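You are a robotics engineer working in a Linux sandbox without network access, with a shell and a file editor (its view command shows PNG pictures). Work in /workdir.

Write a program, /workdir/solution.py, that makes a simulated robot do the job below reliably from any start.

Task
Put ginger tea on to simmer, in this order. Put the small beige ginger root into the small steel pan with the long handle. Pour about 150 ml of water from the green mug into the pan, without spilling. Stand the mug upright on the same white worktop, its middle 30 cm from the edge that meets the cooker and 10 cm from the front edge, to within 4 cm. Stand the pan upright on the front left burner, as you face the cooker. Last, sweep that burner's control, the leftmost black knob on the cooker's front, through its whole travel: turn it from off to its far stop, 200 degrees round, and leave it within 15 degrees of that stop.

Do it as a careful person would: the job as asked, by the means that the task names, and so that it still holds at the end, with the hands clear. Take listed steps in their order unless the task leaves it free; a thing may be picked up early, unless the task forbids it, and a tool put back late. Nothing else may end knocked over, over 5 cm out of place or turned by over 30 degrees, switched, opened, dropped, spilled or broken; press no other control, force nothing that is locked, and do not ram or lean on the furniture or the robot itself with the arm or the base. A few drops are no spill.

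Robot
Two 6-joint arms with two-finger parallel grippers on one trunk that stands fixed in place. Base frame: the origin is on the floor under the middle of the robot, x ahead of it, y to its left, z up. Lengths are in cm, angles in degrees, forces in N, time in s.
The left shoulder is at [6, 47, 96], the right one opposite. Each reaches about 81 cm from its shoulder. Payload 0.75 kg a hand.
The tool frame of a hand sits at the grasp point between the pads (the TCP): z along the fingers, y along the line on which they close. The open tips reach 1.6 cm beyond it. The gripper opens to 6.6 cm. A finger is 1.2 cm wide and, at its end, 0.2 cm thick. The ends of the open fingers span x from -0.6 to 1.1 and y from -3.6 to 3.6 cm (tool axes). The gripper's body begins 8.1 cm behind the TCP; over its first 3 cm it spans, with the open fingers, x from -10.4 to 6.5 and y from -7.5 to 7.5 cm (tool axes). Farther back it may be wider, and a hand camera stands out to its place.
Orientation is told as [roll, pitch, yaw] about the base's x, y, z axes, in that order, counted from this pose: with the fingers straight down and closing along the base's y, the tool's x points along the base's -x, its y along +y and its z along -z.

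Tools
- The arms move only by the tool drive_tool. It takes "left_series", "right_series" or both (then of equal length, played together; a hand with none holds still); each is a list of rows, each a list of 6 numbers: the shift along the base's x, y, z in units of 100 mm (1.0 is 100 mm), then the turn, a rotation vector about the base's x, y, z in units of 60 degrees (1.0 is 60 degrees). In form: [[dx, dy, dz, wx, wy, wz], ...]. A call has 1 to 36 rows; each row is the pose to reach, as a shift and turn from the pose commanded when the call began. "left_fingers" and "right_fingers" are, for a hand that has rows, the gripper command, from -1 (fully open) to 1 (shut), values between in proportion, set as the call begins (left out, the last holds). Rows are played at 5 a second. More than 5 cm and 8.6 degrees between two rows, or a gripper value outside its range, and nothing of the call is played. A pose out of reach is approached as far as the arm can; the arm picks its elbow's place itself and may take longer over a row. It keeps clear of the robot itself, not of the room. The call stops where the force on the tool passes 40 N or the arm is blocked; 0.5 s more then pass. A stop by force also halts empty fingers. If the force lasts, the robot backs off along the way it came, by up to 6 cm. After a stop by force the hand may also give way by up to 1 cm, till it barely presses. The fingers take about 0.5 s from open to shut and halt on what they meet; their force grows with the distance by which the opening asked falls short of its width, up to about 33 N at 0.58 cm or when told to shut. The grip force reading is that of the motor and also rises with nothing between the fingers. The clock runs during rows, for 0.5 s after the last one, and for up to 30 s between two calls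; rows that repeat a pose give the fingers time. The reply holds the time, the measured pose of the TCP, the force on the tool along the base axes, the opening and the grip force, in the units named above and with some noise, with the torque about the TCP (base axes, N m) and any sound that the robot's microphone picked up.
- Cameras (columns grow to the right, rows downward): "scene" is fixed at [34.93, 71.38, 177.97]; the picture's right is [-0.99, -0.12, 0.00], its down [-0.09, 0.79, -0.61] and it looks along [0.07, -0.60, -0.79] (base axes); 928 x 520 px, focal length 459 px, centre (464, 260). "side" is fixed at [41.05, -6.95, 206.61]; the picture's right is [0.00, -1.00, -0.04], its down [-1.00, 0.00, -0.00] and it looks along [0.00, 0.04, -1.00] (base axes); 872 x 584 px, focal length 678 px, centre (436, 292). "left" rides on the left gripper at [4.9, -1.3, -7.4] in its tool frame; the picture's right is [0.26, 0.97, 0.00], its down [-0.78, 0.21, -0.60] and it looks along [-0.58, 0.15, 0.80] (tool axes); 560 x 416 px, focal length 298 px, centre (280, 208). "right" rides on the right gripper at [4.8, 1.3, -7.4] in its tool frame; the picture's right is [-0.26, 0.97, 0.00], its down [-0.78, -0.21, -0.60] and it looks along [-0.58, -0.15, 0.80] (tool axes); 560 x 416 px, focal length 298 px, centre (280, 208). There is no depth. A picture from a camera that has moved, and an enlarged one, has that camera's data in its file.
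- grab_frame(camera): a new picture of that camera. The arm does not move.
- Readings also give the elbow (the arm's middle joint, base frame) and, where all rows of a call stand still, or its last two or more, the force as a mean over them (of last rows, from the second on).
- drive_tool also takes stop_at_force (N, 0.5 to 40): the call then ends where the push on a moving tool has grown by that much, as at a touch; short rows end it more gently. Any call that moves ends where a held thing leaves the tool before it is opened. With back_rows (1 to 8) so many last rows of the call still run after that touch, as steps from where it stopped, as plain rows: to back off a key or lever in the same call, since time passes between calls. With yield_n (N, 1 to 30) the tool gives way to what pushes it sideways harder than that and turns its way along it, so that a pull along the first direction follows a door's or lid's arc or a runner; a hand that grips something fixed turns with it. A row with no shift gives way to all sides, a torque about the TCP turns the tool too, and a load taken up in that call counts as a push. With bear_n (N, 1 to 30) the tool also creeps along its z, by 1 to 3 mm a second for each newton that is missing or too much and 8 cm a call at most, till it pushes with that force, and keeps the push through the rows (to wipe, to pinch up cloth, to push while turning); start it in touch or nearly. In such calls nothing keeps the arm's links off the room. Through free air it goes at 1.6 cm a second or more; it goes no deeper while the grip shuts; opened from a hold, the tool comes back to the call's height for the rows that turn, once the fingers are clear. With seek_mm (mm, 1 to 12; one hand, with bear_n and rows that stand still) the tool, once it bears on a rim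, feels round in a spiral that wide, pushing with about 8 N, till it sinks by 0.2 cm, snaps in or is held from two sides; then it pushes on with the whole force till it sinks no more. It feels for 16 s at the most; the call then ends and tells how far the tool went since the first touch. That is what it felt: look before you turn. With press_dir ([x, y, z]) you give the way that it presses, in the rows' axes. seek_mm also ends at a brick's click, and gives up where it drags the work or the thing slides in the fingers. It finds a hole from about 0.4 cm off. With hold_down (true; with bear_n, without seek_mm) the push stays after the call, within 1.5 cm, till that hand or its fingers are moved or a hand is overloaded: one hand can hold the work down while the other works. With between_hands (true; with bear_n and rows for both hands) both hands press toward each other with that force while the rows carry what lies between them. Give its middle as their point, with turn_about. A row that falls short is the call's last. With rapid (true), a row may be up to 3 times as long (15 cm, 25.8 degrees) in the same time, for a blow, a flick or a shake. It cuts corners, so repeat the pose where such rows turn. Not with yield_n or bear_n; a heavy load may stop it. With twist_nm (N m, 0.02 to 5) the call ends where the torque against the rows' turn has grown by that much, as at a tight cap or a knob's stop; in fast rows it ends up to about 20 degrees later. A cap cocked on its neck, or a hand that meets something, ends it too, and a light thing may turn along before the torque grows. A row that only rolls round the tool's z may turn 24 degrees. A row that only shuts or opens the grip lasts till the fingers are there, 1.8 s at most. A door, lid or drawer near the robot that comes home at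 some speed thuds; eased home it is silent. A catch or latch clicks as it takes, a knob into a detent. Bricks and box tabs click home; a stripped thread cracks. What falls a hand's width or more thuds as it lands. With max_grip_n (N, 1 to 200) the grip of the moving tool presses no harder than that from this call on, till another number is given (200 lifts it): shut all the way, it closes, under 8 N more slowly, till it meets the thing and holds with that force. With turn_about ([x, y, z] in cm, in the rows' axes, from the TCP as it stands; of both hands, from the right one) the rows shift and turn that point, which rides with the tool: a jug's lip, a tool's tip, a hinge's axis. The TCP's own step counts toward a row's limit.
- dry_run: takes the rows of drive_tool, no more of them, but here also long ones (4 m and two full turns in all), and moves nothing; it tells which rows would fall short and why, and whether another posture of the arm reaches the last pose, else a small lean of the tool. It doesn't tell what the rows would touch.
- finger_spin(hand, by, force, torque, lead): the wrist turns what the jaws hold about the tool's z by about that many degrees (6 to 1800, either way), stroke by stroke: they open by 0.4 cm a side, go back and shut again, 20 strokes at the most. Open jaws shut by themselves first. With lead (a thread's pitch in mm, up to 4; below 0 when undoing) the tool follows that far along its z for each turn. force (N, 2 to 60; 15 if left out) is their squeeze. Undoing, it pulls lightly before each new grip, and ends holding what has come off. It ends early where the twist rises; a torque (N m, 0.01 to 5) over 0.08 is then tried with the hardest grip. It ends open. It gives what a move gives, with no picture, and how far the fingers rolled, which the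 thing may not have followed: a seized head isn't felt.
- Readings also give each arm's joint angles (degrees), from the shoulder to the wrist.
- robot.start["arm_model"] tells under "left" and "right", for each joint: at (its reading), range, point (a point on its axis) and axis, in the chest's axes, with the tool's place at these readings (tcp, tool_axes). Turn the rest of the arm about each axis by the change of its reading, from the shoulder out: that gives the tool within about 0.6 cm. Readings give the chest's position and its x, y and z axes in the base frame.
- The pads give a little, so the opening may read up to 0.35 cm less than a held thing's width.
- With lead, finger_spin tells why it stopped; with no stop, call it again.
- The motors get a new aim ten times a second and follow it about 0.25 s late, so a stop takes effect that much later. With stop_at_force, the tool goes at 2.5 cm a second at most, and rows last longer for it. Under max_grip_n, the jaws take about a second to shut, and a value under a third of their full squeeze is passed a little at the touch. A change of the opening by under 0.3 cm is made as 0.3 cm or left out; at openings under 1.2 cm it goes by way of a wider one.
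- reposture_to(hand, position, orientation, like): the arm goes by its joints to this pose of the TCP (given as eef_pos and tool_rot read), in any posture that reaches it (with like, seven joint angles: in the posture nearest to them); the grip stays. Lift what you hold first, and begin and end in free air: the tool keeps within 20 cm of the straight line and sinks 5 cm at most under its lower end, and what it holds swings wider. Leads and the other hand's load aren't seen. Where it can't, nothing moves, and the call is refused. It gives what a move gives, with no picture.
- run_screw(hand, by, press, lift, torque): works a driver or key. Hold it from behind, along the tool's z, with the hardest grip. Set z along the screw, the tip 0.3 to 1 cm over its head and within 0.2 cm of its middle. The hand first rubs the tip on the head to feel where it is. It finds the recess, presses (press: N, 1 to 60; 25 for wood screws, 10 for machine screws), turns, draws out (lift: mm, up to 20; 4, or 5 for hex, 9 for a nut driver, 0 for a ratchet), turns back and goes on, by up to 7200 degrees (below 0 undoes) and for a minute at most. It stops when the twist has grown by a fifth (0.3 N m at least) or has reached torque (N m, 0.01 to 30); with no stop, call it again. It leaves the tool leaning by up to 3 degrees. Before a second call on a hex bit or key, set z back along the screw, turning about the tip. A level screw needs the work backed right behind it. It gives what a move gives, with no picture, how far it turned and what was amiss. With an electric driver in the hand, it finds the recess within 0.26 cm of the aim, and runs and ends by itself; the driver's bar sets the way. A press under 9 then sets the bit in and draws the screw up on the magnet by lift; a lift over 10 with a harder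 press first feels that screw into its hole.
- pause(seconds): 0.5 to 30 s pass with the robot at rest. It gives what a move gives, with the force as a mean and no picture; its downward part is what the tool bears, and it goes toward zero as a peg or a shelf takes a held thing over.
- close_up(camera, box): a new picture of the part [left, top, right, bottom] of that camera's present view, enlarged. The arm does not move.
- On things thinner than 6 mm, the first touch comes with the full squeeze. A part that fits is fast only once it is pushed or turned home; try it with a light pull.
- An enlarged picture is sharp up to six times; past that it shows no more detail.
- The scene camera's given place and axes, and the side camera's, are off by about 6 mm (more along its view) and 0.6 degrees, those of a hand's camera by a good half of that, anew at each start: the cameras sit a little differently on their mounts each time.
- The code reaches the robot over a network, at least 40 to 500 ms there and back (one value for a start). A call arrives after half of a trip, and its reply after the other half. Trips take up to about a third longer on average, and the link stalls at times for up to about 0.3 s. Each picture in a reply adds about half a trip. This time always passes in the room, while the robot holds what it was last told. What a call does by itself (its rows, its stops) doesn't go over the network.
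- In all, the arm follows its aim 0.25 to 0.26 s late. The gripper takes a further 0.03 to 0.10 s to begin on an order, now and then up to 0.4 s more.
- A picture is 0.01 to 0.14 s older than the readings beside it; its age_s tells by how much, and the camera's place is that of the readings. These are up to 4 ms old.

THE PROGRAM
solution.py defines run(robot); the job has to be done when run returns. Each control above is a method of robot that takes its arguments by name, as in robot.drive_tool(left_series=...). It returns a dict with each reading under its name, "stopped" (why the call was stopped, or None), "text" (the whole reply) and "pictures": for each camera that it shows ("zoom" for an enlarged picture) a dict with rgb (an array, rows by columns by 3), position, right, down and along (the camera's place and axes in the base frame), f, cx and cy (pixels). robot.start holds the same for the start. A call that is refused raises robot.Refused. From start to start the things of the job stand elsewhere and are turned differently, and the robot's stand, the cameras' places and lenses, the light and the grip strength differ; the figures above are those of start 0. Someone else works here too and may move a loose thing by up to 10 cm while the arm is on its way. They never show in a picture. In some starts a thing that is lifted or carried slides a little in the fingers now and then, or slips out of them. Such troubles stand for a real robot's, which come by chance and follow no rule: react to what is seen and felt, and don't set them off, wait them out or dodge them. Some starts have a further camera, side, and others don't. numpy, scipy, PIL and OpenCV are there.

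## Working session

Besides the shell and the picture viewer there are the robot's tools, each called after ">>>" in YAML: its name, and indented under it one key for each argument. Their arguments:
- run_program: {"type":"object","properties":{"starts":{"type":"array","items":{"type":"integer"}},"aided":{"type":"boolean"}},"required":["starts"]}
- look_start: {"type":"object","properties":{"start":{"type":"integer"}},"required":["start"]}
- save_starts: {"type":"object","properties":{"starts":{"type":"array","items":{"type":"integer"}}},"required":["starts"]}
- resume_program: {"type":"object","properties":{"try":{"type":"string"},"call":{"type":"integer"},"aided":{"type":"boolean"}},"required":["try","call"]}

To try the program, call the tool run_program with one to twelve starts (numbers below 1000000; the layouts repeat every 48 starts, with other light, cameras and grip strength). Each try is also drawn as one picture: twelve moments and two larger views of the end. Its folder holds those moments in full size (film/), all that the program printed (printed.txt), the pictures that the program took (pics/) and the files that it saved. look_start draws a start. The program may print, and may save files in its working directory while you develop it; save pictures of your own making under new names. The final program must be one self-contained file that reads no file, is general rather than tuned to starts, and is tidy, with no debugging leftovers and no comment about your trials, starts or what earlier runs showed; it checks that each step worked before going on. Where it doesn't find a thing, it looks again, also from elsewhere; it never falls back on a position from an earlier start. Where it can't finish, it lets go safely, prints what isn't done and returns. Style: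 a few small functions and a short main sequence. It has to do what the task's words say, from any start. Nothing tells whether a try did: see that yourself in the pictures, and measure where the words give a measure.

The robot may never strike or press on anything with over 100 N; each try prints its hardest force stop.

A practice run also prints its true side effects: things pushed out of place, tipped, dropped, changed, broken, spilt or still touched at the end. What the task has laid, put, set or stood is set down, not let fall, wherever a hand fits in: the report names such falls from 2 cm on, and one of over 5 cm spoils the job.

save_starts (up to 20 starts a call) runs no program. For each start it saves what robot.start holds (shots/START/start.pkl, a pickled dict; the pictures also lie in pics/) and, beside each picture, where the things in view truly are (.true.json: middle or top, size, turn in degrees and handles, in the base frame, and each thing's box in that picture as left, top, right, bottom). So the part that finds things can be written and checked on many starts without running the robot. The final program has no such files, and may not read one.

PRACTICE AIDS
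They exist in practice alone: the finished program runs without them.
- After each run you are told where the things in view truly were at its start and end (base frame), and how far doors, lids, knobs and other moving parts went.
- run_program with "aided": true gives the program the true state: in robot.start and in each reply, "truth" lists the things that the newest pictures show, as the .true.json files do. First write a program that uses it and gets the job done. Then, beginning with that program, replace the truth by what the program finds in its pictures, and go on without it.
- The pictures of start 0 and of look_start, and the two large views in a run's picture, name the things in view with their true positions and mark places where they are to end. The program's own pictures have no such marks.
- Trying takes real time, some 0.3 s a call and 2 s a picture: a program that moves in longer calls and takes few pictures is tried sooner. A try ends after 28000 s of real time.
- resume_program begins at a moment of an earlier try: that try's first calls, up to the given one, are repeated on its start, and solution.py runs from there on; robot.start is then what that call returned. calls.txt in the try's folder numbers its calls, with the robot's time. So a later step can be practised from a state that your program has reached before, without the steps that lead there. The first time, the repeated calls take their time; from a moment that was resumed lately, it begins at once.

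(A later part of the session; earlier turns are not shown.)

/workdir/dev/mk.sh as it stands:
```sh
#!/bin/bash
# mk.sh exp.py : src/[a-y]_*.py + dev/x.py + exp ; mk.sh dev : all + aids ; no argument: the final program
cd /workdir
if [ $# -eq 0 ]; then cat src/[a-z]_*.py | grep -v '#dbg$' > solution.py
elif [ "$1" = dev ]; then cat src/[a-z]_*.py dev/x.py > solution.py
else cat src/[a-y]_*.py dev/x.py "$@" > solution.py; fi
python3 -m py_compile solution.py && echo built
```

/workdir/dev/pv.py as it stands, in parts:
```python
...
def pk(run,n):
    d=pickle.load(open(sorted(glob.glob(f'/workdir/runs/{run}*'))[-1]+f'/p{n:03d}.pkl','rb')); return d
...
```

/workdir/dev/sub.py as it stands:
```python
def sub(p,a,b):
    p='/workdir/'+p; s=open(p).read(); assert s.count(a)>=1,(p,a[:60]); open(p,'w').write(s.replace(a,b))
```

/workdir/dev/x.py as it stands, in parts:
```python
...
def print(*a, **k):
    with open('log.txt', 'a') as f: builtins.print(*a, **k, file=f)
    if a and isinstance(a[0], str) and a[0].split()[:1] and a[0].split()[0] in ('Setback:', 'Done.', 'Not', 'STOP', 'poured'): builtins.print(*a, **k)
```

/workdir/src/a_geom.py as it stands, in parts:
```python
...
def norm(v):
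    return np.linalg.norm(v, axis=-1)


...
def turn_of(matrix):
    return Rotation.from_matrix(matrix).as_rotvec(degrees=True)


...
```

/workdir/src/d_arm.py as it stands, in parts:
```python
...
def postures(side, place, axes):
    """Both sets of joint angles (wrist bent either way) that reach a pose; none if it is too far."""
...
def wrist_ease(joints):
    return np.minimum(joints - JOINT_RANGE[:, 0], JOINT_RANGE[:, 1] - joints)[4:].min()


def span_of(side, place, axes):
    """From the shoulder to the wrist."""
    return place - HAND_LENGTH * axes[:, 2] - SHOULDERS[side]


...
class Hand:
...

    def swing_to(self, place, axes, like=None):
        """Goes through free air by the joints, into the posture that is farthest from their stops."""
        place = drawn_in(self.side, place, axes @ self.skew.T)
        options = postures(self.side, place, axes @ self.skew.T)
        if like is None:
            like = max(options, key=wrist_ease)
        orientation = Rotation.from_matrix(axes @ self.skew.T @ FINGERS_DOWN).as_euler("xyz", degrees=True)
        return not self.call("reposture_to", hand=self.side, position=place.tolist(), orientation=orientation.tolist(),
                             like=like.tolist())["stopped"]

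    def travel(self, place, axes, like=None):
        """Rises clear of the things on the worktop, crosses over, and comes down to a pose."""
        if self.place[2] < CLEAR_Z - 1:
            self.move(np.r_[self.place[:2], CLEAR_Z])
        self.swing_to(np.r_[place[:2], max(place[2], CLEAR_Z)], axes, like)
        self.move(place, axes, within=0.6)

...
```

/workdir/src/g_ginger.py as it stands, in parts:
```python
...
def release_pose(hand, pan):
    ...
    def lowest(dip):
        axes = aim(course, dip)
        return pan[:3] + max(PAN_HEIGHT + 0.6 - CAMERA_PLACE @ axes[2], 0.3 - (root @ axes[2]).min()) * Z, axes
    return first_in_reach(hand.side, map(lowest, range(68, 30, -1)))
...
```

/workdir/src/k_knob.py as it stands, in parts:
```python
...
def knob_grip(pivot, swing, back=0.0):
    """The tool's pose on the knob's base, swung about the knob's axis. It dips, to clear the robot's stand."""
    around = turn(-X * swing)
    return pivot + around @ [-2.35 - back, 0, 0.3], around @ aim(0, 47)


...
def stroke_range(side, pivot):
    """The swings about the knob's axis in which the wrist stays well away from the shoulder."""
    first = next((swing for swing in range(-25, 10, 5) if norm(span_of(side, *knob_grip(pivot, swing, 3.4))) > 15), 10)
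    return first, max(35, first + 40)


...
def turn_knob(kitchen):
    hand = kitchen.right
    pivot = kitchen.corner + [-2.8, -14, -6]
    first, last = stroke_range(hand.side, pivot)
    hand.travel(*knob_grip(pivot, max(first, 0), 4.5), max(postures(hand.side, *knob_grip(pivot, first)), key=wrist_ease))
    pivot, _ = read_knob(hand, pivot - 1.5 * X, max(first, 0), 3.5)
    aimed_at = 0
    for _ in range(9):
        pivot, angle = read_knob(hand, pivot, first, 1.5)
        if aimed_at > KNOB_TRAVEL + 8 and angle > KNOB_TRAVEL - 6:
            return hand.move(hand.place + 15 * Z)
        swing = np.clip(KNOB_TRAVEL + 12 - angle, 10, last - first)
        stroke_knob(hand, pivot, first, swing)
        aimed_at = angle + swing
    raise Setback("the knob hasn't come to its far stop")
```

>>> run_program:
  starts: [2,6,8,21]
  aided: true

```text
start 2: the program ran to its end; ended at 294 s after 215 calls; force stops 0; side effects: none; picture: runs/045_start2/film.png
truly, at the start (base frame, cm): ginger root middle [38.5, -6.6, 92.4], turned 97.0 degrees; milk pan middle [56.9, -3.2, 96.3], turned -125.0 degrees; mug middle [43.5, 7.9, 96.1], turned 150.0 degrees; left worktop top [49.0, 18.0, 91.4], turned -90.0 degrees; front left ring top [51.5, -31.5, 94.6], turned -90.0 degrees; front left knob middle [31.8, -27.9, 85.3], turned to 0.0 degrees (shut 0.0, open 200.0); burner cap middle [51.5, -31.5, 92.7], turned -90.0 degrees; back left knob middle [31.8, -39.0, 85.3], turned to 0.0 degrees (shut 0.0, open 200.0)
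truly, at the end (base frame, cm): ginger root middle [50.6, -31.0, 96.1], turned 146.0 degrees; milk pan middle [45.8, -38.3, 99.5], turned -125.0 degrees; mug middle [45.2, 16.2, 96.1], turned 159.0 degrees; left worktop top [49.0, 18.0, 91.4], turned -90.0 degrees; front left ring top [51.5, -31.5, 94.6], turned -90.0 degrees; front left knob middle [31.8, -27.9, 85.3], turned to 200.0 degrees (shut 0.0, open 200.0); back left knob middle [31.8, -39.0, 85.3], turned to 0.0 degrees (shut 0.0, open 200.0); back right knob middle [31.8, -65.0, 85.3], turned to 0.0 degrees (shut 0.0, open 200.0); burner cap middle [51.5, -31.5, 92.7], turned -90.0 degrees; burner cap middle [51.5, -72.5, 92.7], turned -90.0 degrees; front right knob middle [31.8, -76.1, 85.3], turned to 0.0 degrees (shut 0.0, open 200.0); left hob grate middle [63.1, -34.4, 92.7], turned -90.0 degrees
truly, parts that move: front left knob turns from 0 (shut) to 200 (open) degrees: 0 at the start, 0 to 200 on the way, 200 at the end; back left knob turns from 0 (shut) to 200 (open) degrees: 0 at the start, 0 to 0 on the way, 0 at the end; back right knob turns from 0 (shut) to 200 (open) degrees: 0 at the start, 0 to 0 on the way, 0 at the end; front right knob turns from 0 (shut) to 200 (open) degrees: 0 at the start, 0 to 0 on the way, 0 at the end; utensil drawer slides from 0 (shut) to 400 (open) mm: 0 at the start, 0 to 0 on the way, 0 at the end; oven door turns from 0 (shut) to 88 (open) degrees: -0 at the start, -0 to -0 on the way, -0 at the end
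poured 173.18029502913754
Done.

start 6: the program ran to its end; ended at 383 s after 236 calls; force stops 0; side effects: ginger root was let fall 2 cm into its place; picture: runs/045_start6/film.png
truly, at the start (base frame, cm): ginger root middle [34.6, -10.2, 92.4], turned 92.0 degrees; milk pan middle [51.9, -8.2, 96.3], turned -125.0 degrees; mug middle [38.4, 2.9, 96.1], turned 150.0 degrees; left worktop top [44.0, 13.0, 91.4], turned -90.0 degrees; front left ring top [46.5, -36.5, 94.6], turned -90.0 degrees; front left knob middle [26.8, -32.9, 85.3], turned to 0.0 degrees (shut 0.0, open 200.0); burner cap middle [46.5, -36.5, 92.7], turned -90.0 degrees; pink gerbera middle [71.2, -11.4, 115.6], turned -90.0 degrees; back left knob middle [26.8, -44.0, 85.3], turned to 0.0 degrees (shut 0.0, open 200.0)
truly, at the end (base frame, cm): ginger root middle [46.4, -36.3, 96.1], turned 124.0 degrees; milk pan middle [41.1, -43.3, 99.5], turned -124.0 degrees; mug middle [39.1, 12.3, 96.1], turned 149.0 degrees; left worktop top [44.0, 13.0, 91.4], turned -90.0 degrees; front left ring top [46.5, -36.5, 94.6], turned -90.0 degrees; front left knob middle [26.8, -32.9, 85.3], turned to 200.0 degrees (shut 0.0, open 200.0); back left knob middle [26.8, -44.0, 85.3], turned to 0.0 degrees (shut 0.0, open 200.0); burner cap middle [46.5, -36.5, 92.7], turned -90.0 degrees; left hob grate middle [58.1, -39.4, 92.7], turned -90.0 degrees; back right knob middle [26.8, -70.0, 85.3], turned to 0.0 degrees (shut 0.0, open 200.0); burner cap middle [46.5, -77.5, 92.7], turned -90.0 degrees
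truly, parts that move: front left knob turns from 0 (shut) to 200 (open) degrees: 0 at the start, 0 to 200 on the way, 200 at the end; back left knob turns from 0 (shut) to 200 (open) degrees: 0 at the start, 0 to 0 on the way, 0 at the end; back right knob turns from 0 (shut) to 200 (open) degrees: 0 at the start, 0 to 0 on the way, 0 at the end; utensil drawer slides from 0 (shut) to 400 (open) mm: 0 at the start, 0 to 0 on the way, 0 at the end; front right knob turns from 0 (shut) to 200 (open) degrees: 0 at the start, 0 to 0 on the way, 0 at the end; oven door turns from 0 (shut) to 88 (open) degrees: -0 at the start, -0 to -0 on the way, -0 at the end
poured 137.5821232731481
STOP stopped in row 6 (right hand): the held thing left the tool; the commanded 
STOP stopped in row 12 (right hand): the held thing left the tool; the commanded
STOP stopped in row 5 (right hand): the held thing left the tool; the commanded 
STOP stopped in row 5 (right hand): the held thing left the tool; the commanded 
Done.

start 8: the program ran to its end; ended at 975 s after 696 calls; force stops 0; side effects: ginger root was let fall 4 cm into its place; picture: runs/045_start8/film.png
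truly, at the start (base frame, cm): ginger root middle [43.6, -3.0, 92.4], turned 64.0 degrees; milk pan middle [61.9, 1.9, 96.3], turned -125.0 degrees; mug middle [48.4, 12.9, 96.1], turned 150.0 degrees; left worktop top [54.0, 23.0, 91.4], turned -90.0 degrees; front left ring top [56.5, -26.5, 94.6], turned -90.0 degrees; front left knob middle [36.8, -22.9, 85.3], turned to 0.0 degrees (shut 0.0, open 200.0); back right knob middle [36.8, -60.0, 85.3], turned to 0.0 degrees (shut 0.0, open 200.0); back left knob middle [36.8, -34.0, 85.3], turned to 0.0 degrees (shut 0.0, open 200.0); front right knob middle [36.8, -71.1, 85.3], turned to 0.0 degrees (shut 0.0, open 200.0); burner cap middle [56.5, -67.5, 92.7], turned -90.0 degrees; burner cap middle [56.5, -26.5, 92.7], turned -90.0 degrees
truly, at the end (base frame, cm): ginger root middle [57.3, -25.3, 96.1], turned 132.0 degrees; milk pan middle [51.7, -32.0, 99.5], turned -128.0 degrees; mug middle [51.7, 22.5, 96.1], turned 156.0 degrees; left worktop top [54.0, 23.0, 91.4], turned -90.0 degrees; front left ring top [56.5, -26.5, 94.6], turned -90.0 degrees; front left knob middle [36.8, -22.9, 85.3], turned to 200.0 degrees (shut 0.0, open 200.0); back left knob middle [36.8, -34.0, 85.3], turned to 0.0 degrees (shut 0.0, open 200.0); back right knob middle [36.8, -60.0, 85.3], turned to 0.0 degrees (shut 0.0, open 200.0); front right knob middle [36.8, -71.1, 85.3], turned to 0.0 degrees (shut 0.0, open 200.0); burner cap middle [56.5, -26.5, 92.7], turned -90.0 degrees; burner cap middle [56.5, -67.5, 92.7], turned -90.0 degrees
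truly, parts that move: front left knob turns from 0 (shut) to 200 (open) degrees: 0 at the start, 0 to 200 on the way, 200 at the end; back right knob turns from 0 (shut) to 200 (open) degrees: 0 at the start, 0 to 0 on the way, 0 at the end; back left knob turns from 0 (shut) to 200 (open) degrees: 0 at the start, 0 to 0 on the way, 0 at the end; front right knob turns from 0 (shut) to 200 (open) degrees: 0 at the start, 0 to 0 on the way, 0 at the end; utensil drawer slides from 0 (shut) to 400 (open) mm: 0 at the start, 0 to 0 on the way, 0 at the end; oven door turns from 0 (shut) to 88 (open) degrees: -0 at the start, -0 to -0 on the way, -0 at the end
poured 147.20325077476684
STOP stopped in row 13 (right hand): the held thing left the tool; the commanded
STOP stopped in row 4 (right hand): the held thing left the tool; the commanded 
STOP stopped in row 10 (right hand): the held thing left the tool; the commanded
STOP stopped in row 17 (right hand): the held thing left the tool; the commanded
STOP stopped in row 10 (right hand): the held thing left the tool; the commanded
Setback: the knob hasn't come to its far stop
STOP stopped in row 7 (right hand): the held thing left the tool; the commanded 
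STOP stopped in row 14 (right hand): the held thing left the tool; the commanded
STOP stopped in row 3 (right hand): the held thing left the tool; the commanded 
STOP stopped in row 10 (right hand): the held thing left the tool; the commanded
STOP stopped in row 10 (right hand): the held thing left the tool; the commanded
STOP stopped in row 3 (right hand): the held thing left the tool; the commanded 
Setback: the knob hasn't come to its far stop
STOP stopped in row 12 (right hand): the held thing left the tool; the commanded
STOP stopped in row 1 (right hand): the held thing left the tool; the commanded 
STOP stopped in row 7 (right hand): the held thing left the tool; the commanded 
STOP stopped in row 8 (right hand): the held thing left the tool; the commanded 
STOP stopped in row 7 (right hand): the held thing left the tool; the commanded 
Setback: the knob hasn't come to its far stop
STOP stopped in row 7 (right hand): the held thing left the tool; the commanded 
STOP stopped in row 10 (right hand): the held thing left the tool; the commanded
Done.

start 21: the program ran to its end; ended at 397 s after 204 calls; force stops 0; side effects: none; picture: runs/045_start21/film.png
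truly, at the start (base frame, cm): ginger root middle [38.3, 11.3, 92.4], turned -90.0 degrees; milk pan middle [56.9, 16.9, 96.3], turned -125.0 degrees; mug middle [43.4, 27.9, 96.1], turned 150.0 degrees; left worktop top [49.0, 38.0, 91.4], turned -90.0 degrees; front left ring top [51.5, -11.5, 94.6], turned -90.0 degrees; front left knob middle [31.8, -7.9, 85.3], turned to 0.0 degrees (shut 0.0, open 200.0); back right knob middle [31.8, -45.0, 85.3], turned to 0.0 degrees (shut 0.0, open 200.0); front right knob middle [31.8, -56.1, 85.3], turned to 0.0 degrees (shut 0.0, open 200.0); burner cap middle [51.5, -52.5, 92.7], turned -90.0 degrees; right hob grate middle [63.2, -49.6, 92.7], turned -90.0 degrees; back left knob middle [31.8, -19.0, 85.3], turned to 0.0 degrees (shut 0.0, open 200.0)
truly, at the end (base frame, cm): ginger root middle [51.9, -12.9, 96.1], turned -34.0 degrees; milk pan middle [47.4, -18.5, 99.5], turned -133.0 degrees; mug middle [46.8, 36.3, 96.1], turned 163.0 degrees; left worktop top [49.0, 38.0, 91.4], turned -90.0 degrees; front left ring top [51.5, -11.5, 94.6], turned -90.0 degrees; front left knob middle [31.8, -7.9, 85.3], turned to 200.0 degrees (shut 0.0, open 200.0); back right knob middle [31.8, -45.0, 85.3], turned to 0.0 degrees (shut 0.0, open 200.0); front right knob middle [31.8, -56.1, 85.3], turned to 0.0 degrees (shut 0.0, open 200.0); burner cap middle [51.5, -52.5, 92.7], turned -90.0 degrees; right hob grate middle [63.2, -49.6, 92.7], turned -90.0 degrees; back left knob middle [31.8, -19.0, 85.3], turned to 0.0 degrees (shut 0.0, open 200.0)
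truly, parts that move: front left knob turns from 0 (shut) to 200 (open) degrees: 0 at the start, 0 to 200 on the way, 200 at the end; back right knob turns from 0 (shut) to 200 (open) degrees: 0 at the start, 0 to 0 on the way, 0 at the end; front right knob turns from 0 (shut) to 200 (open) degrees: 0 at the start, 0 to 0 on the way, 0 at the end; back left knob turns from 0 (shut) to 200 (open) degrees: 0 at the start, 0 to 0 on the way, 0 at the end; utensil drawer slides from 0 (shut) to 400 (open) mm: 0 at the start, 0 to 0 on the way, 0 at the end; oven door turns from 0 (shut) to 88 (open) degrees: -0 at the start, -0 to -0 on the way, -0 at the end
poured 151.05170177541436
STOP stopped in row 3 (right hand): the held thing left the tool; the commanded 
Done.
```

```bash
cd /workdir && for s in 8 6; do grep "^knob\|^at \[\|^turned" runs/045_start$s/log.txt | head -22 | cut -c1-120; echo; done; for s in 2 6 8 21; do grep "^water\|^aimed\|^release\|^off b\|^rolled\|^handle \[" runs/045_start$s/log.txt | cut -c1-100 | tr '\n' ';'; echo; grep watch runs/045_start$s/log.txt | sed -n '1p;6p' | cut -c1-170; done
```

```text
knob [ 0.52  0.15 -0.77] 0.97 angle 0.0 0.8 ('true', 0.0)
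knob [-0.29 -0.12 -0.24] 0.91 angle 0.0 0.73 ('true', 0.0)
at [-3.56  0.31  0.85] [-6.1 -1.1 -3.7]
turned 60 1.09 [-3.07 -0.21  1.26] [ -0.4 -17.1   1.8]
knob [ 0.06  0.01 -0.01] 0.92 angle 38.3 0.82 ('true', 39.5)
at [-4.13  0.42  0.98] [-5.7 -2.8 -4.5]
turned 60 1.09 [-3.78 -0.39  1.47] [-0.9 -3.  -0.1]
knob [ 0.03 -0.04  0.16] 0.98 angle 25.5 0.85 ('true', 25.5)
at [-3.68  0.54  0.91] [-6.1 -3.3 -2.6]
turned 60 1.33 [-3.34 -0.84  1.24] [-2.  -2.5  0.3]
knob [-0.07  0.05 -0.15] 0.92 angle -0.0 0.8 ('true', -0.0)
at [-4.01  0.5   1.32] [-6.6 -4.1 -0.3]
turned 60 1.09 [-3.51 -0.22  1.48] [ -3.2 -19.1   4. ]
knob [0.07 0.   0.03] 0.91 angle 37.4 0.84 ('true', 38.7)
at [-3.95  0.36  0.92] [-5.7 -1.1 -3.7]
turned 60 1.09 [-3.69 -0.58  1.58] [-0.7 -1.9 -0.6]
knob [0.03 0.04 0.18] 0.98 angle 16.1 0.84 ('true', 16.4)
at [-3.59  0.42  0.93] [-5.9 -2.3 -3.5]
turned 60 1.09 [-3.03 -0.14  1.35] [  6.4 -13.9  -2.3]
knob [-0.05 -0.04 -0.02] 0.94 angle 38.9 0.8 ('true', 38.5)
at [-3.83  0.33  0.98] [-5.6 -2.2 -3.6]
turned 60 1.09 [-3.46 -0.07  1.75] [2.2 3.6 1.6]

knob [ 2.18 -0.1  -0.93] 0.94 angle 0.2 0.88 ('true', 0.0)
knob [-0.24  0.01  0.13] 0.98 angle 0.2 0.94 ('true', 0.0)
at [-2.18  0.11  0.42] [-4.7 -1.4 -4.5]
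turned 40 5.77 [-1.6  -0.11  0.49] [  6.5 -13.    0. ]
knob [ 0.03  0.04 -0.13] 0.91 angle 39.8 0.91 ('true', 39.8)
at [-2.62 -0.51  0.08] [-7.9 -9.8  6.1]
turned 40 3.44 [-2.41 -0.13  0.21] [-2.3  2.6  1.3]
knob [ 0.01 -0.04  0.26] 0.89 angle 54.4 0.92 ('true', 54.2)
at [-2.02  0.15  0.54] [-7.4 -8.1  3.9]
turned 40 5.86 [-1.49 -0.06  0.56] [ 10.2 -15.2   0.9]
knob [ 0.    0.02 -0.13] 0.96 angle 94.6 0.84 ('true', 94.4)
at [-2.59 -0.43  0.06] [-9.5 -7.2  5.9]
turned 40 3.72 [-2.1  -0.18  0.1 ] [10.7 -7.3 -3.3]
knob [ 0.04 -0.01  0.15] 0.97 angle 135.2 0.84 ('true', 133.4)
at [-2.27  0.07  0.52] [-6.4 -8.8  3.3]
turned 40 3.75 [-2.07  0.02  0.55] [-0.9  1.8 -0.3]
knob [-0.    0.04 -0.14] 0.98 angle 167.1 0.77 ('true', 164.7)
at [-2.54 -0.38 -0.22] [-3.6 -8.8  3.6]
turned 40 3.32 [-2.42  0.09 -0.16] [-2.4  2.8  1.6]
knob [-0.07 -0.03 -0.16] 0.96 angle 175.0 0.9 ('true', 174.2)
at [-2.62 -0.51  0.  ] [-15.3 -10.9   6.8]
turned 37 3.41 [-2.4  -0.07  0.17] [-5.3  6.7  0.8]

release [0.   0.   5.88] [-0.01  0.02  0.13] dip 44;water [ 45.44   7.55  90.99 149.31] 0.36 depth 3.33 0.42 ml 215;aimed 68.1;rolled [ 0.03 -0.12  0.39] ('true', 1, 91.4);water [ 47.09  16.28  91.18 162.44] 0.37 depth 7.83 0.17 ml 41;handle [ 0.85  0.86 -0.29] 0.28 [-0.52 -0.54 -2.02];off burner [-0.83 -0.75  0.33];
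handle 0.1 0.65 watch 0.35 tilt 24.5 slid [-1. -4. -2.] pan [ 0.1 -2.   1.4] ('true', 27, 102.4) err [-0.6  1.1 -1.6] edge [-3.5 -2.6 10.2]
handle 0.1 0.65 watch 0.54 tilt 68.5 slid [-1. -5. -2.] pan [-0.1  0.   0.2] ('true', 72, 98.5) err [-0.5  0.2 -0.7] edge [-0.1 -5.   7.3]
release [0.   0.   5.58] [-0.07 -0.19  0.2 ] dip 46;water [ 39.78   2.48  91.49 150.83] 0.36 depth 3.6 0.41 ml 204;aimed 69.9;rolled [ 0.28 -0.04  0.38] ('true', 0, 91.4);water [ 40.21  11.97  91.41 162.02] 0.38 depth 7.18 0.16 ml 66;handle [0.2  0.66 0.39] 0.26 [-0.93 -3.04 -2.29];off burner [-0.67 -1.03  0.03];
handle 0.1 0.74 watch 0.56 tilt 18.8 slid [-0.  0.  1.] pan [ 2.1 -0.9  1.8] ('true', 18, 101.0) err [-0.1 -0.2  0.3] edge [-3.6 -4.1 10.3]
handle 0.1 0.73 watch 0.53 tilt 72.2 slid [ 0.  1. -1.] pan [-0.  0. -0.] ('true', 71, 98.0) err [-0.2  0.  -0. ] edge [ 0.1 -5.3  7.8]
release [0.   0.   6.65] [ 0.24 -0.05  0.13] dip 39;water [ 50.18  11.62  91.24 149.33] 0.37 depth 3.78 0.45 ml 197;aimed 71.0;rolled [ 0.03 -0.07  0.54] ('true', 2, 91.4);water [ 53.57  21.31  90.95 155.94] 0.4 depth 7.6 0.18 ml 50;handle [ 0.02 -0.05 -0.11] 0.28 [ 0.05  1.31 -1.03];off burner [0.63 0.04 0.83];
handle 0.1 0.63 watch 0.76 tilt 18.6 slid [ 1.  1. -2.] pan [-1.1 -4.1 -3. ] ('true', 19, 108.1) err [-0.5  0.5 -0.9] edge [-4.6  1.  16.3]
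handle 0.1 0.65 watch 0.54 tilt 70.4 slid [ 2.  4. -4.] pan [-0.1 -0.   0.1] ('true', 71, 97.5) err [-0.1 -0.  -0.3] edge [-0.4 -4.9  7.1]
release [0.   0.   2.76] [-0.02  0.18 -0.02] dip 68;water [ 44.78  26.68  91.98 149.38] 0.38 depth 3.9 0.38 ml 192;aimed 71.8;rolled [-0.3  -0.3   0.01] ('true', 0, 91.4);water [ 48.1   35.75  91.89 164.92] 0.48 depth 7.83 0.17 ml 41;handle [-0.2   0.57 -0.09] 0.34 [-0.53 -0.72  1.7 ];off burner [ 1.62 -1.74  0.49];
handle 0.2 0.63 watch 0.5 tilt 17.3 slid [ 1.  3. -2.] pan [ 0.1 -2.6 -1.8] ('true', 18, 105.9) err [-0.2 -0.2 -0.1] edge [-3.5 -0.8 14.7]
handle 0.2 0.63 watch 0.53 tilt 72.2 slid [0. 1. 1.] pan [-0.  0. -0.] ('true', 73, 97.8) err [-0.1  0.2 -0.4] edge [-0.4 -5.1  7.2]
```

```bash
cd /workdir && grep -n "" runs/045_start8/calls.txt | awk '{print $2,$4}' | sed -n '160,200p' | tr '\n' ';'; cd dev; python3 - <<'EOF'
from pv import *
np.set_printoptions(precision=2, suppress=True, linewidth=200)
L=[]
for f in sorted(glob.glob('/workdir/runs/045_start8/p*.pkl')):
    n=int(f[-7:-4]); d=pk('045_start8',n); s=d['state']
    if d['cam']=='right' and s['right_eef_pos'][2]<92 and len(L)<3: print(n,s['t'],s['right_eef_pos'],np.round(s['right_joint angles']),s['right_grip_width'],np.round(s['right_wrist_force']),turn_of(d['skew'])); L.append(n)
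EOF
sed -n '14,22p' ../runs/045_start8/log.txt | cut -c1-190
```

```text
225.9 drive_tool;226.7 drive_tool;227.5 drive_tool;228.2 drive_tool;228.3 grab_frame;229.5 drive_tool;230.2 drive_tool;231.0 drive_tool;231.8 drive_tool;232.6 drive_tool;234.2 drive_tool;237.4 drive_tool;241.3 drive_tool;243.1 drive_tool;244.3 drive_tool;246.5 drive_tool;247.3 drive_tool;248.1 drive_tool;248.9 drive_tool;248.9 grab_frame;250.1 drive_tool;251.0 drive_tool;252.0 drive_tool;252.7 drive_tool;253.5 drive_tool;255.1 drive_tool;258.5 drive_tool;260.9 drive_tool;262.6 drive_tool;263.8 drive_tool;265.0 drive_tool;265.8 drive_tool;266.6 drive_tool;267.4 drive_tool;267.4 grab_frame;268.6 drive_tool;269.4 drive_tool;270.1 drive_tool;270.9 drive_tool;271.7 drive_tool;273.3 drive_tool;144 202.3 [31.71, -22.48, 85.52] [ 64.   9.   0. 137. -76.  40. 130.] 5.92 [ -6. -10.   4.] [ 0.24  1.   -1.46]
149 206.5 [32.57, -22.35, 84.77] [  56.    7.    0.  146. -116.   28.  175.] 5.92 [ 6.  9. -9.] [ 1.78  0.17 -1.19]
164 228.2 [31.77, -22.4, 85.12] [  59.    6.    0.  147. -115.   30.  176.] 5.98 [ 3.  9. -7.] [ 1.56  1.55 -0.36]
near [ 48.43  11.03  89.94 149.4   -0.01  -0.01] 0.66 [-5.75 -3.05  0.7 ]
near [ 48.49  11.35  89.83 149.42  -0.03  -0.06] 0.47 [-5.55 -3.74 -0.31]
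 t 82.6 l [ 55.36   4.2  114.44] [  28.4  -81.6 -108.4] F [-21.  13.  -8.] w 0.58 29.0 q [ 27.  33.   0.  58.  82.  53. -90.] 
handle 0.1 0.63 watch 0.76 tilt 18.6 slid [ 1.  1. -2.] pan [-1.1 -4.1 -3. ] ('true', 19, 108.1) err [-0.5  0.5 -0.9] edge [-4.6  1.  16.3]
handle 0.1 0.62 watch 0.63 tilt 38.2 slid [ 2.  2. -4.] pan [-0.5  0.1 -0.4] ('true', 39, 100.4) err [-0.2 -0.2 -0.3] edge [-0.5 -3.3  9.6]
handle 0.0 0.65 watch 0.69 tilt 37.2 slid [ 2.  3. -3.] pan [-0.1 -0.1  0.1] ('true', 38, 98.9) err [-0.2 -0.2 -0.3] edge [-0.1 -3.6  8.2]
handle 0.0 0.63 watch 0.68 tilt 53.0 slid [ 2.  5. -3.] pan [-0.4 -0.4  0.5] ('true', 55, 97.5) err [-0.2 -0.1 -0.3] edge [-0.3 -3.8  6.9]
handle 0.0 0.63 watch 0.52 tilt 67.0 slid [ 2.  4. -4.] pan [-0.1 -0.2  0.4] ('true', 67, 97.8) err [-0.1 -0.1 -0.2] edge [-0.3 -4.9  7.4]
 t 103.5 l [ 60.05   3.39 109.  ] [-125.6  -45.1   43. ] F [-12.   6.   0.] w 0.44 28.6 q [ 28.  51.   0.  57. 132.  62. -90.] 
```

```bash
cd /workdir/dev; cat > t29.py <<'EOF'
from pv import *
np.set_printoptions(precision=0, suppress=True, linewidth=200)
for C in ((31,-19),(31,-9),(31,1),(31,6),(36,-14),(36,-4),(36,6),(41,-9)):
    pivot=np.r_[C[0]-2.8,C[1]-14,85.3]; f,l=stroke_range('right',pivot)
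    k=int(np.argmax([wrist_ease(q) for q in postures('right',*knob_grip(pivot,f))]))
    print(C,f,l,'fam',k,' '.join('%d:%s/%.0f'%(s,postures('right',*knob_grip(pivot,s,1))[k][4:].round().astype(int),norm(span_of('right',*knob_grip(pivot,s,1)))) for s in (-25,-15,-5,10,35,45) if postures('right',*knob_grip(pivot,s,1))))
EOF
python3 t29.py; for r in 044_start0 044_start3 045_start2 045_start21; do grep "^at \[\|^turned" ../runs/$r/log.txt | awk '{ if ($1=="at") printf "%s ", $0; else print $2,$3}' | sed 's/\] \[.*\]/]/' | tr '\n' ';'; echo; done
```

```text
(31, -19) 5 45 fam 1 -25:[ 50 -31  11]/10 -15:[ 78 -32 -17]/12 -5:[ 96 -38 -36]/14 10:[111 -48 -54]/18 35:[123 -64 -72]/23 45:[125 -70 -78]/25
(31, -9) -25 35 fam 1 -25:[ 74 -36   2]/19 -15:[ 93 -38 -22]/21 -5:[107 -43 -40]/24 10:[120 -53 -59]/27 35:[129 -72 -80]/33 45:[130 -79 -86]/35
(31, 1) -25 35 fam 1 -25:[ 89 -38 -12]/28 -15:[105 -42 -33]/31 -5:[117 -48 -49]/33 10:[127 -60 -67]/37 35:[132 -80 -88]/43 45:[132 -88 -95]/45
(31, 6) -25 35 fam 1 -25:[ 97 -39 -19]/33 -15:[111 -44 -39]/36 -5:[121 -51 -54]/38 10:[129 -64 -71]/42 35:[133 -85 -93]/48 45:[ 133  -94 -100]/50
(36, -14) -25 35 fam 1 -25:[ 44 -29  12]/17 -15:[ 72 -29 -17]/19 -5:[ 92 -34 -40]/21 10:[109 -45 -60]/24 35:[119 -64 -80]/29 45:[121 -72 -86]/31
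(36, -4) -25 35 fam 1 -25:[ 72 -31  -5]/25 -15:[ 93 -34 -30]/27 -5:[108 -40 -49]/30 10:[120 -52 -67]/33 35:[126 -73 -88]/39 45:[127 -80 -94]/41
(36, 6) -25 35 fam 1 -25:[ 92 -34 -22]/34 -15:[109 -39 -43]/37 -5:[119 -47 -59]/39 10:[127 -60 -76]/43 35:[130 -83 -97]/49 45:[ 129  -91 -104]/51
(41, -9) -25 35 fam 1 -25:[ 48 -25   6]/24 -15:[ 77 -26 -25]/26 -5:[ 96 -32 -48]/28 10:[111 -45 -69]/31 35:[119 -65 -88]/36 45:[120 -73 -94]/38
at [-3.32  0.52  0.98] 60 3.39;at [-3.61  0.63  1.36] 60 4.08;at [-2.9   0.72  1.08] 60 3.51;at [-3.21  0.49  1.25] 30 3.24;
at [-2.83  0.18  0.47] 60 5.81;at [-2.58  0.01  0.23] 60 5.79;at [-2.58  0.13  0.55] 60 5.94;at [-2.57 -0.16  0.24] 32 4.51;
at [-3.98  0.3   1.03] 60 1.1;at [-4.24  0.27  1.04] 60 3.71;at [-4.44  0.14  1.04] 60 4.0;at [-4.43  0.27  1.03] 58 1.51;
at [-2.06  0.62  0.72] 60 3.81;at [-2.07 -0.13  0.25] 60 3.48;at [-1.54  0.27  0.74] 60 5.94;at [-2.05  0.42  0.67] 60 3.73;at [-2.05  0.52  0.75] 28 3.67;
```

```bash
cd /workdir/dev; cat > ed.py <<'EOF'
from sub import sub
sub('src/k_knob.py','''    """The swings about the knob's axis in which the wrist stays well away from the shoulder."""
    first = next((swing for swing in range(-25, 10, 5) if norm(span_of(side, *knob_grip(pivot, swing, 3.4))) > 15), 10)
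    return first, max(35, first + 40)
''','''    """The swings about the knob's axis in which the wrist keeps away from the shoulder and from its stops."""
    def easy(swing):
        poses = [knob_grip(pivot, swing, back) for back in (0, 3.4)]
        return all(norm(span_of(side, *pose)) > 15 and 0 < postures(side, *pose)[0][6] < 160 for pose in poses)
    first = next(filter(easy, range(-25, 10, 5)), 10)
    return first, max(35, first + 40)
''')
sub('src/k_knob.py',''', 4.5), max(postures(hand.side, *knob_grip(pivot, first)), key=wrist_ease))''',''', 4.5))''')
sub('src/k_knob.py','range(9)','range(14)')
sub('src/d_arm.py','''def swing_to(self, place, axes, like=None):''','''def swing_to(self, place, axes):''')
sub('src/d_arm.py','''        options = postures(self.side, place, axes @ self.skew.T)
        if like is None:
            like = max(options, key=wrist_ease)
''','''        like = max(postures(self.side, place, axes @ self.skew.T), key=wrist_ease)
''')
sub('src/d_arm.py','def travel(self, place, axes, like=None)','def travel(self, place, axes)')
sub('src/d_arm.py','CLEAR_Z)], axes, like)','CLEAR_Z)], axes)')
EOF
python3 ed.py; cat > t29.py <<'EOF'
from pv import *
np.set_printoptions(precision=0, suppress=True, linewidth=200)
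for C in ((31,-19),(31,-9),(31,1),(31,6),(36,-14),(36,-4),(36,6),(41,-9)):
    pivot=np.r_[C[0]-2.8,C[1]-14,85.3]; f,l=stroke_range('right',pivot)
    p,A=knob_grip(pivot,max(f,0),4.5)
    top=postures('right',np.r_[p[:2],108],A); k=int(np.argmax([wrist_ease(q) for q in top]))
    print(C,f,l,'fam',k,' '.join('%s'%(postures('right',np.r_[p[:2],z],A)[0][4:].round().astype(int)) for z in (108,100,92,85.6)), '|',*(postures('right',*knob_grip(pivot,s))[0][[1,3,4,5,6]].round().astype(int) for s in (f,l)))
EOF
python3 t29.py
```

```text
(31, -19) 5 45 fam 0 [-43  89  82] [-45  77  94] [-51  62 111] [-64  50 134] | [ -7 159 -75  43 130] [ 15 142 -57  70 102]
(31, -9) -15 35 fam 0 [-43  82  92] [-46  71 103] [-53  59 119] [-63  50 136] | [  1 150 -89  37 158] [ 20 125 -52  71 100]
(31, 1) -20 35 fam 0 [-43  83  93] [-46  72 104] [-51  62 116] [-56  55 127] | [ 13 132 -83  38 157] [ 33 101 -48  80  91]
(31, 6) -20 35 fam 0 [-43  85  92] [-45  74 102] [-49  65 113] [-53  58 122] | [ 19 122 -76  40 150] [ 40  87 -47  85  87]
(36, -14) -10 35 fam 0 [-42  73  79] [-47  61  91] [-58  49 111] [-75  42 135] | [ -1 152 -99  30 150] [ 16 132 -62  64  99]
(36, -4) -15 35 fam 0 [-43  76  86] [-47  64  98] [-55  54 113] [-65  47 127] | [  9 137 -88  33 150] [ 28 111 -54  72  92]
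(36, 6) -25 35 fam 0 [-43  80  86] [-46  70  97] [-51  60 108] [-56  54 118] | [ 20 121 -88  33 158] [ 41  84 -50  82  82]
(41, -9) -15 35 fam 0 [-42  67  75] [-48  56  88] [-60  45 107] [-75  39 127] | [   7  140 -104   25  154] [ 24 117 -62  65  91]
```

```bash
cd /workdir && sed -i 's/PAN_HEIGHT + 0.6 - CAMERA_PLACE/PAN_HEIGHT + 0.2 - CAMERA_PLACE/' src/g_ginger.py && dev/mk.sh dev
```

```text
built
```

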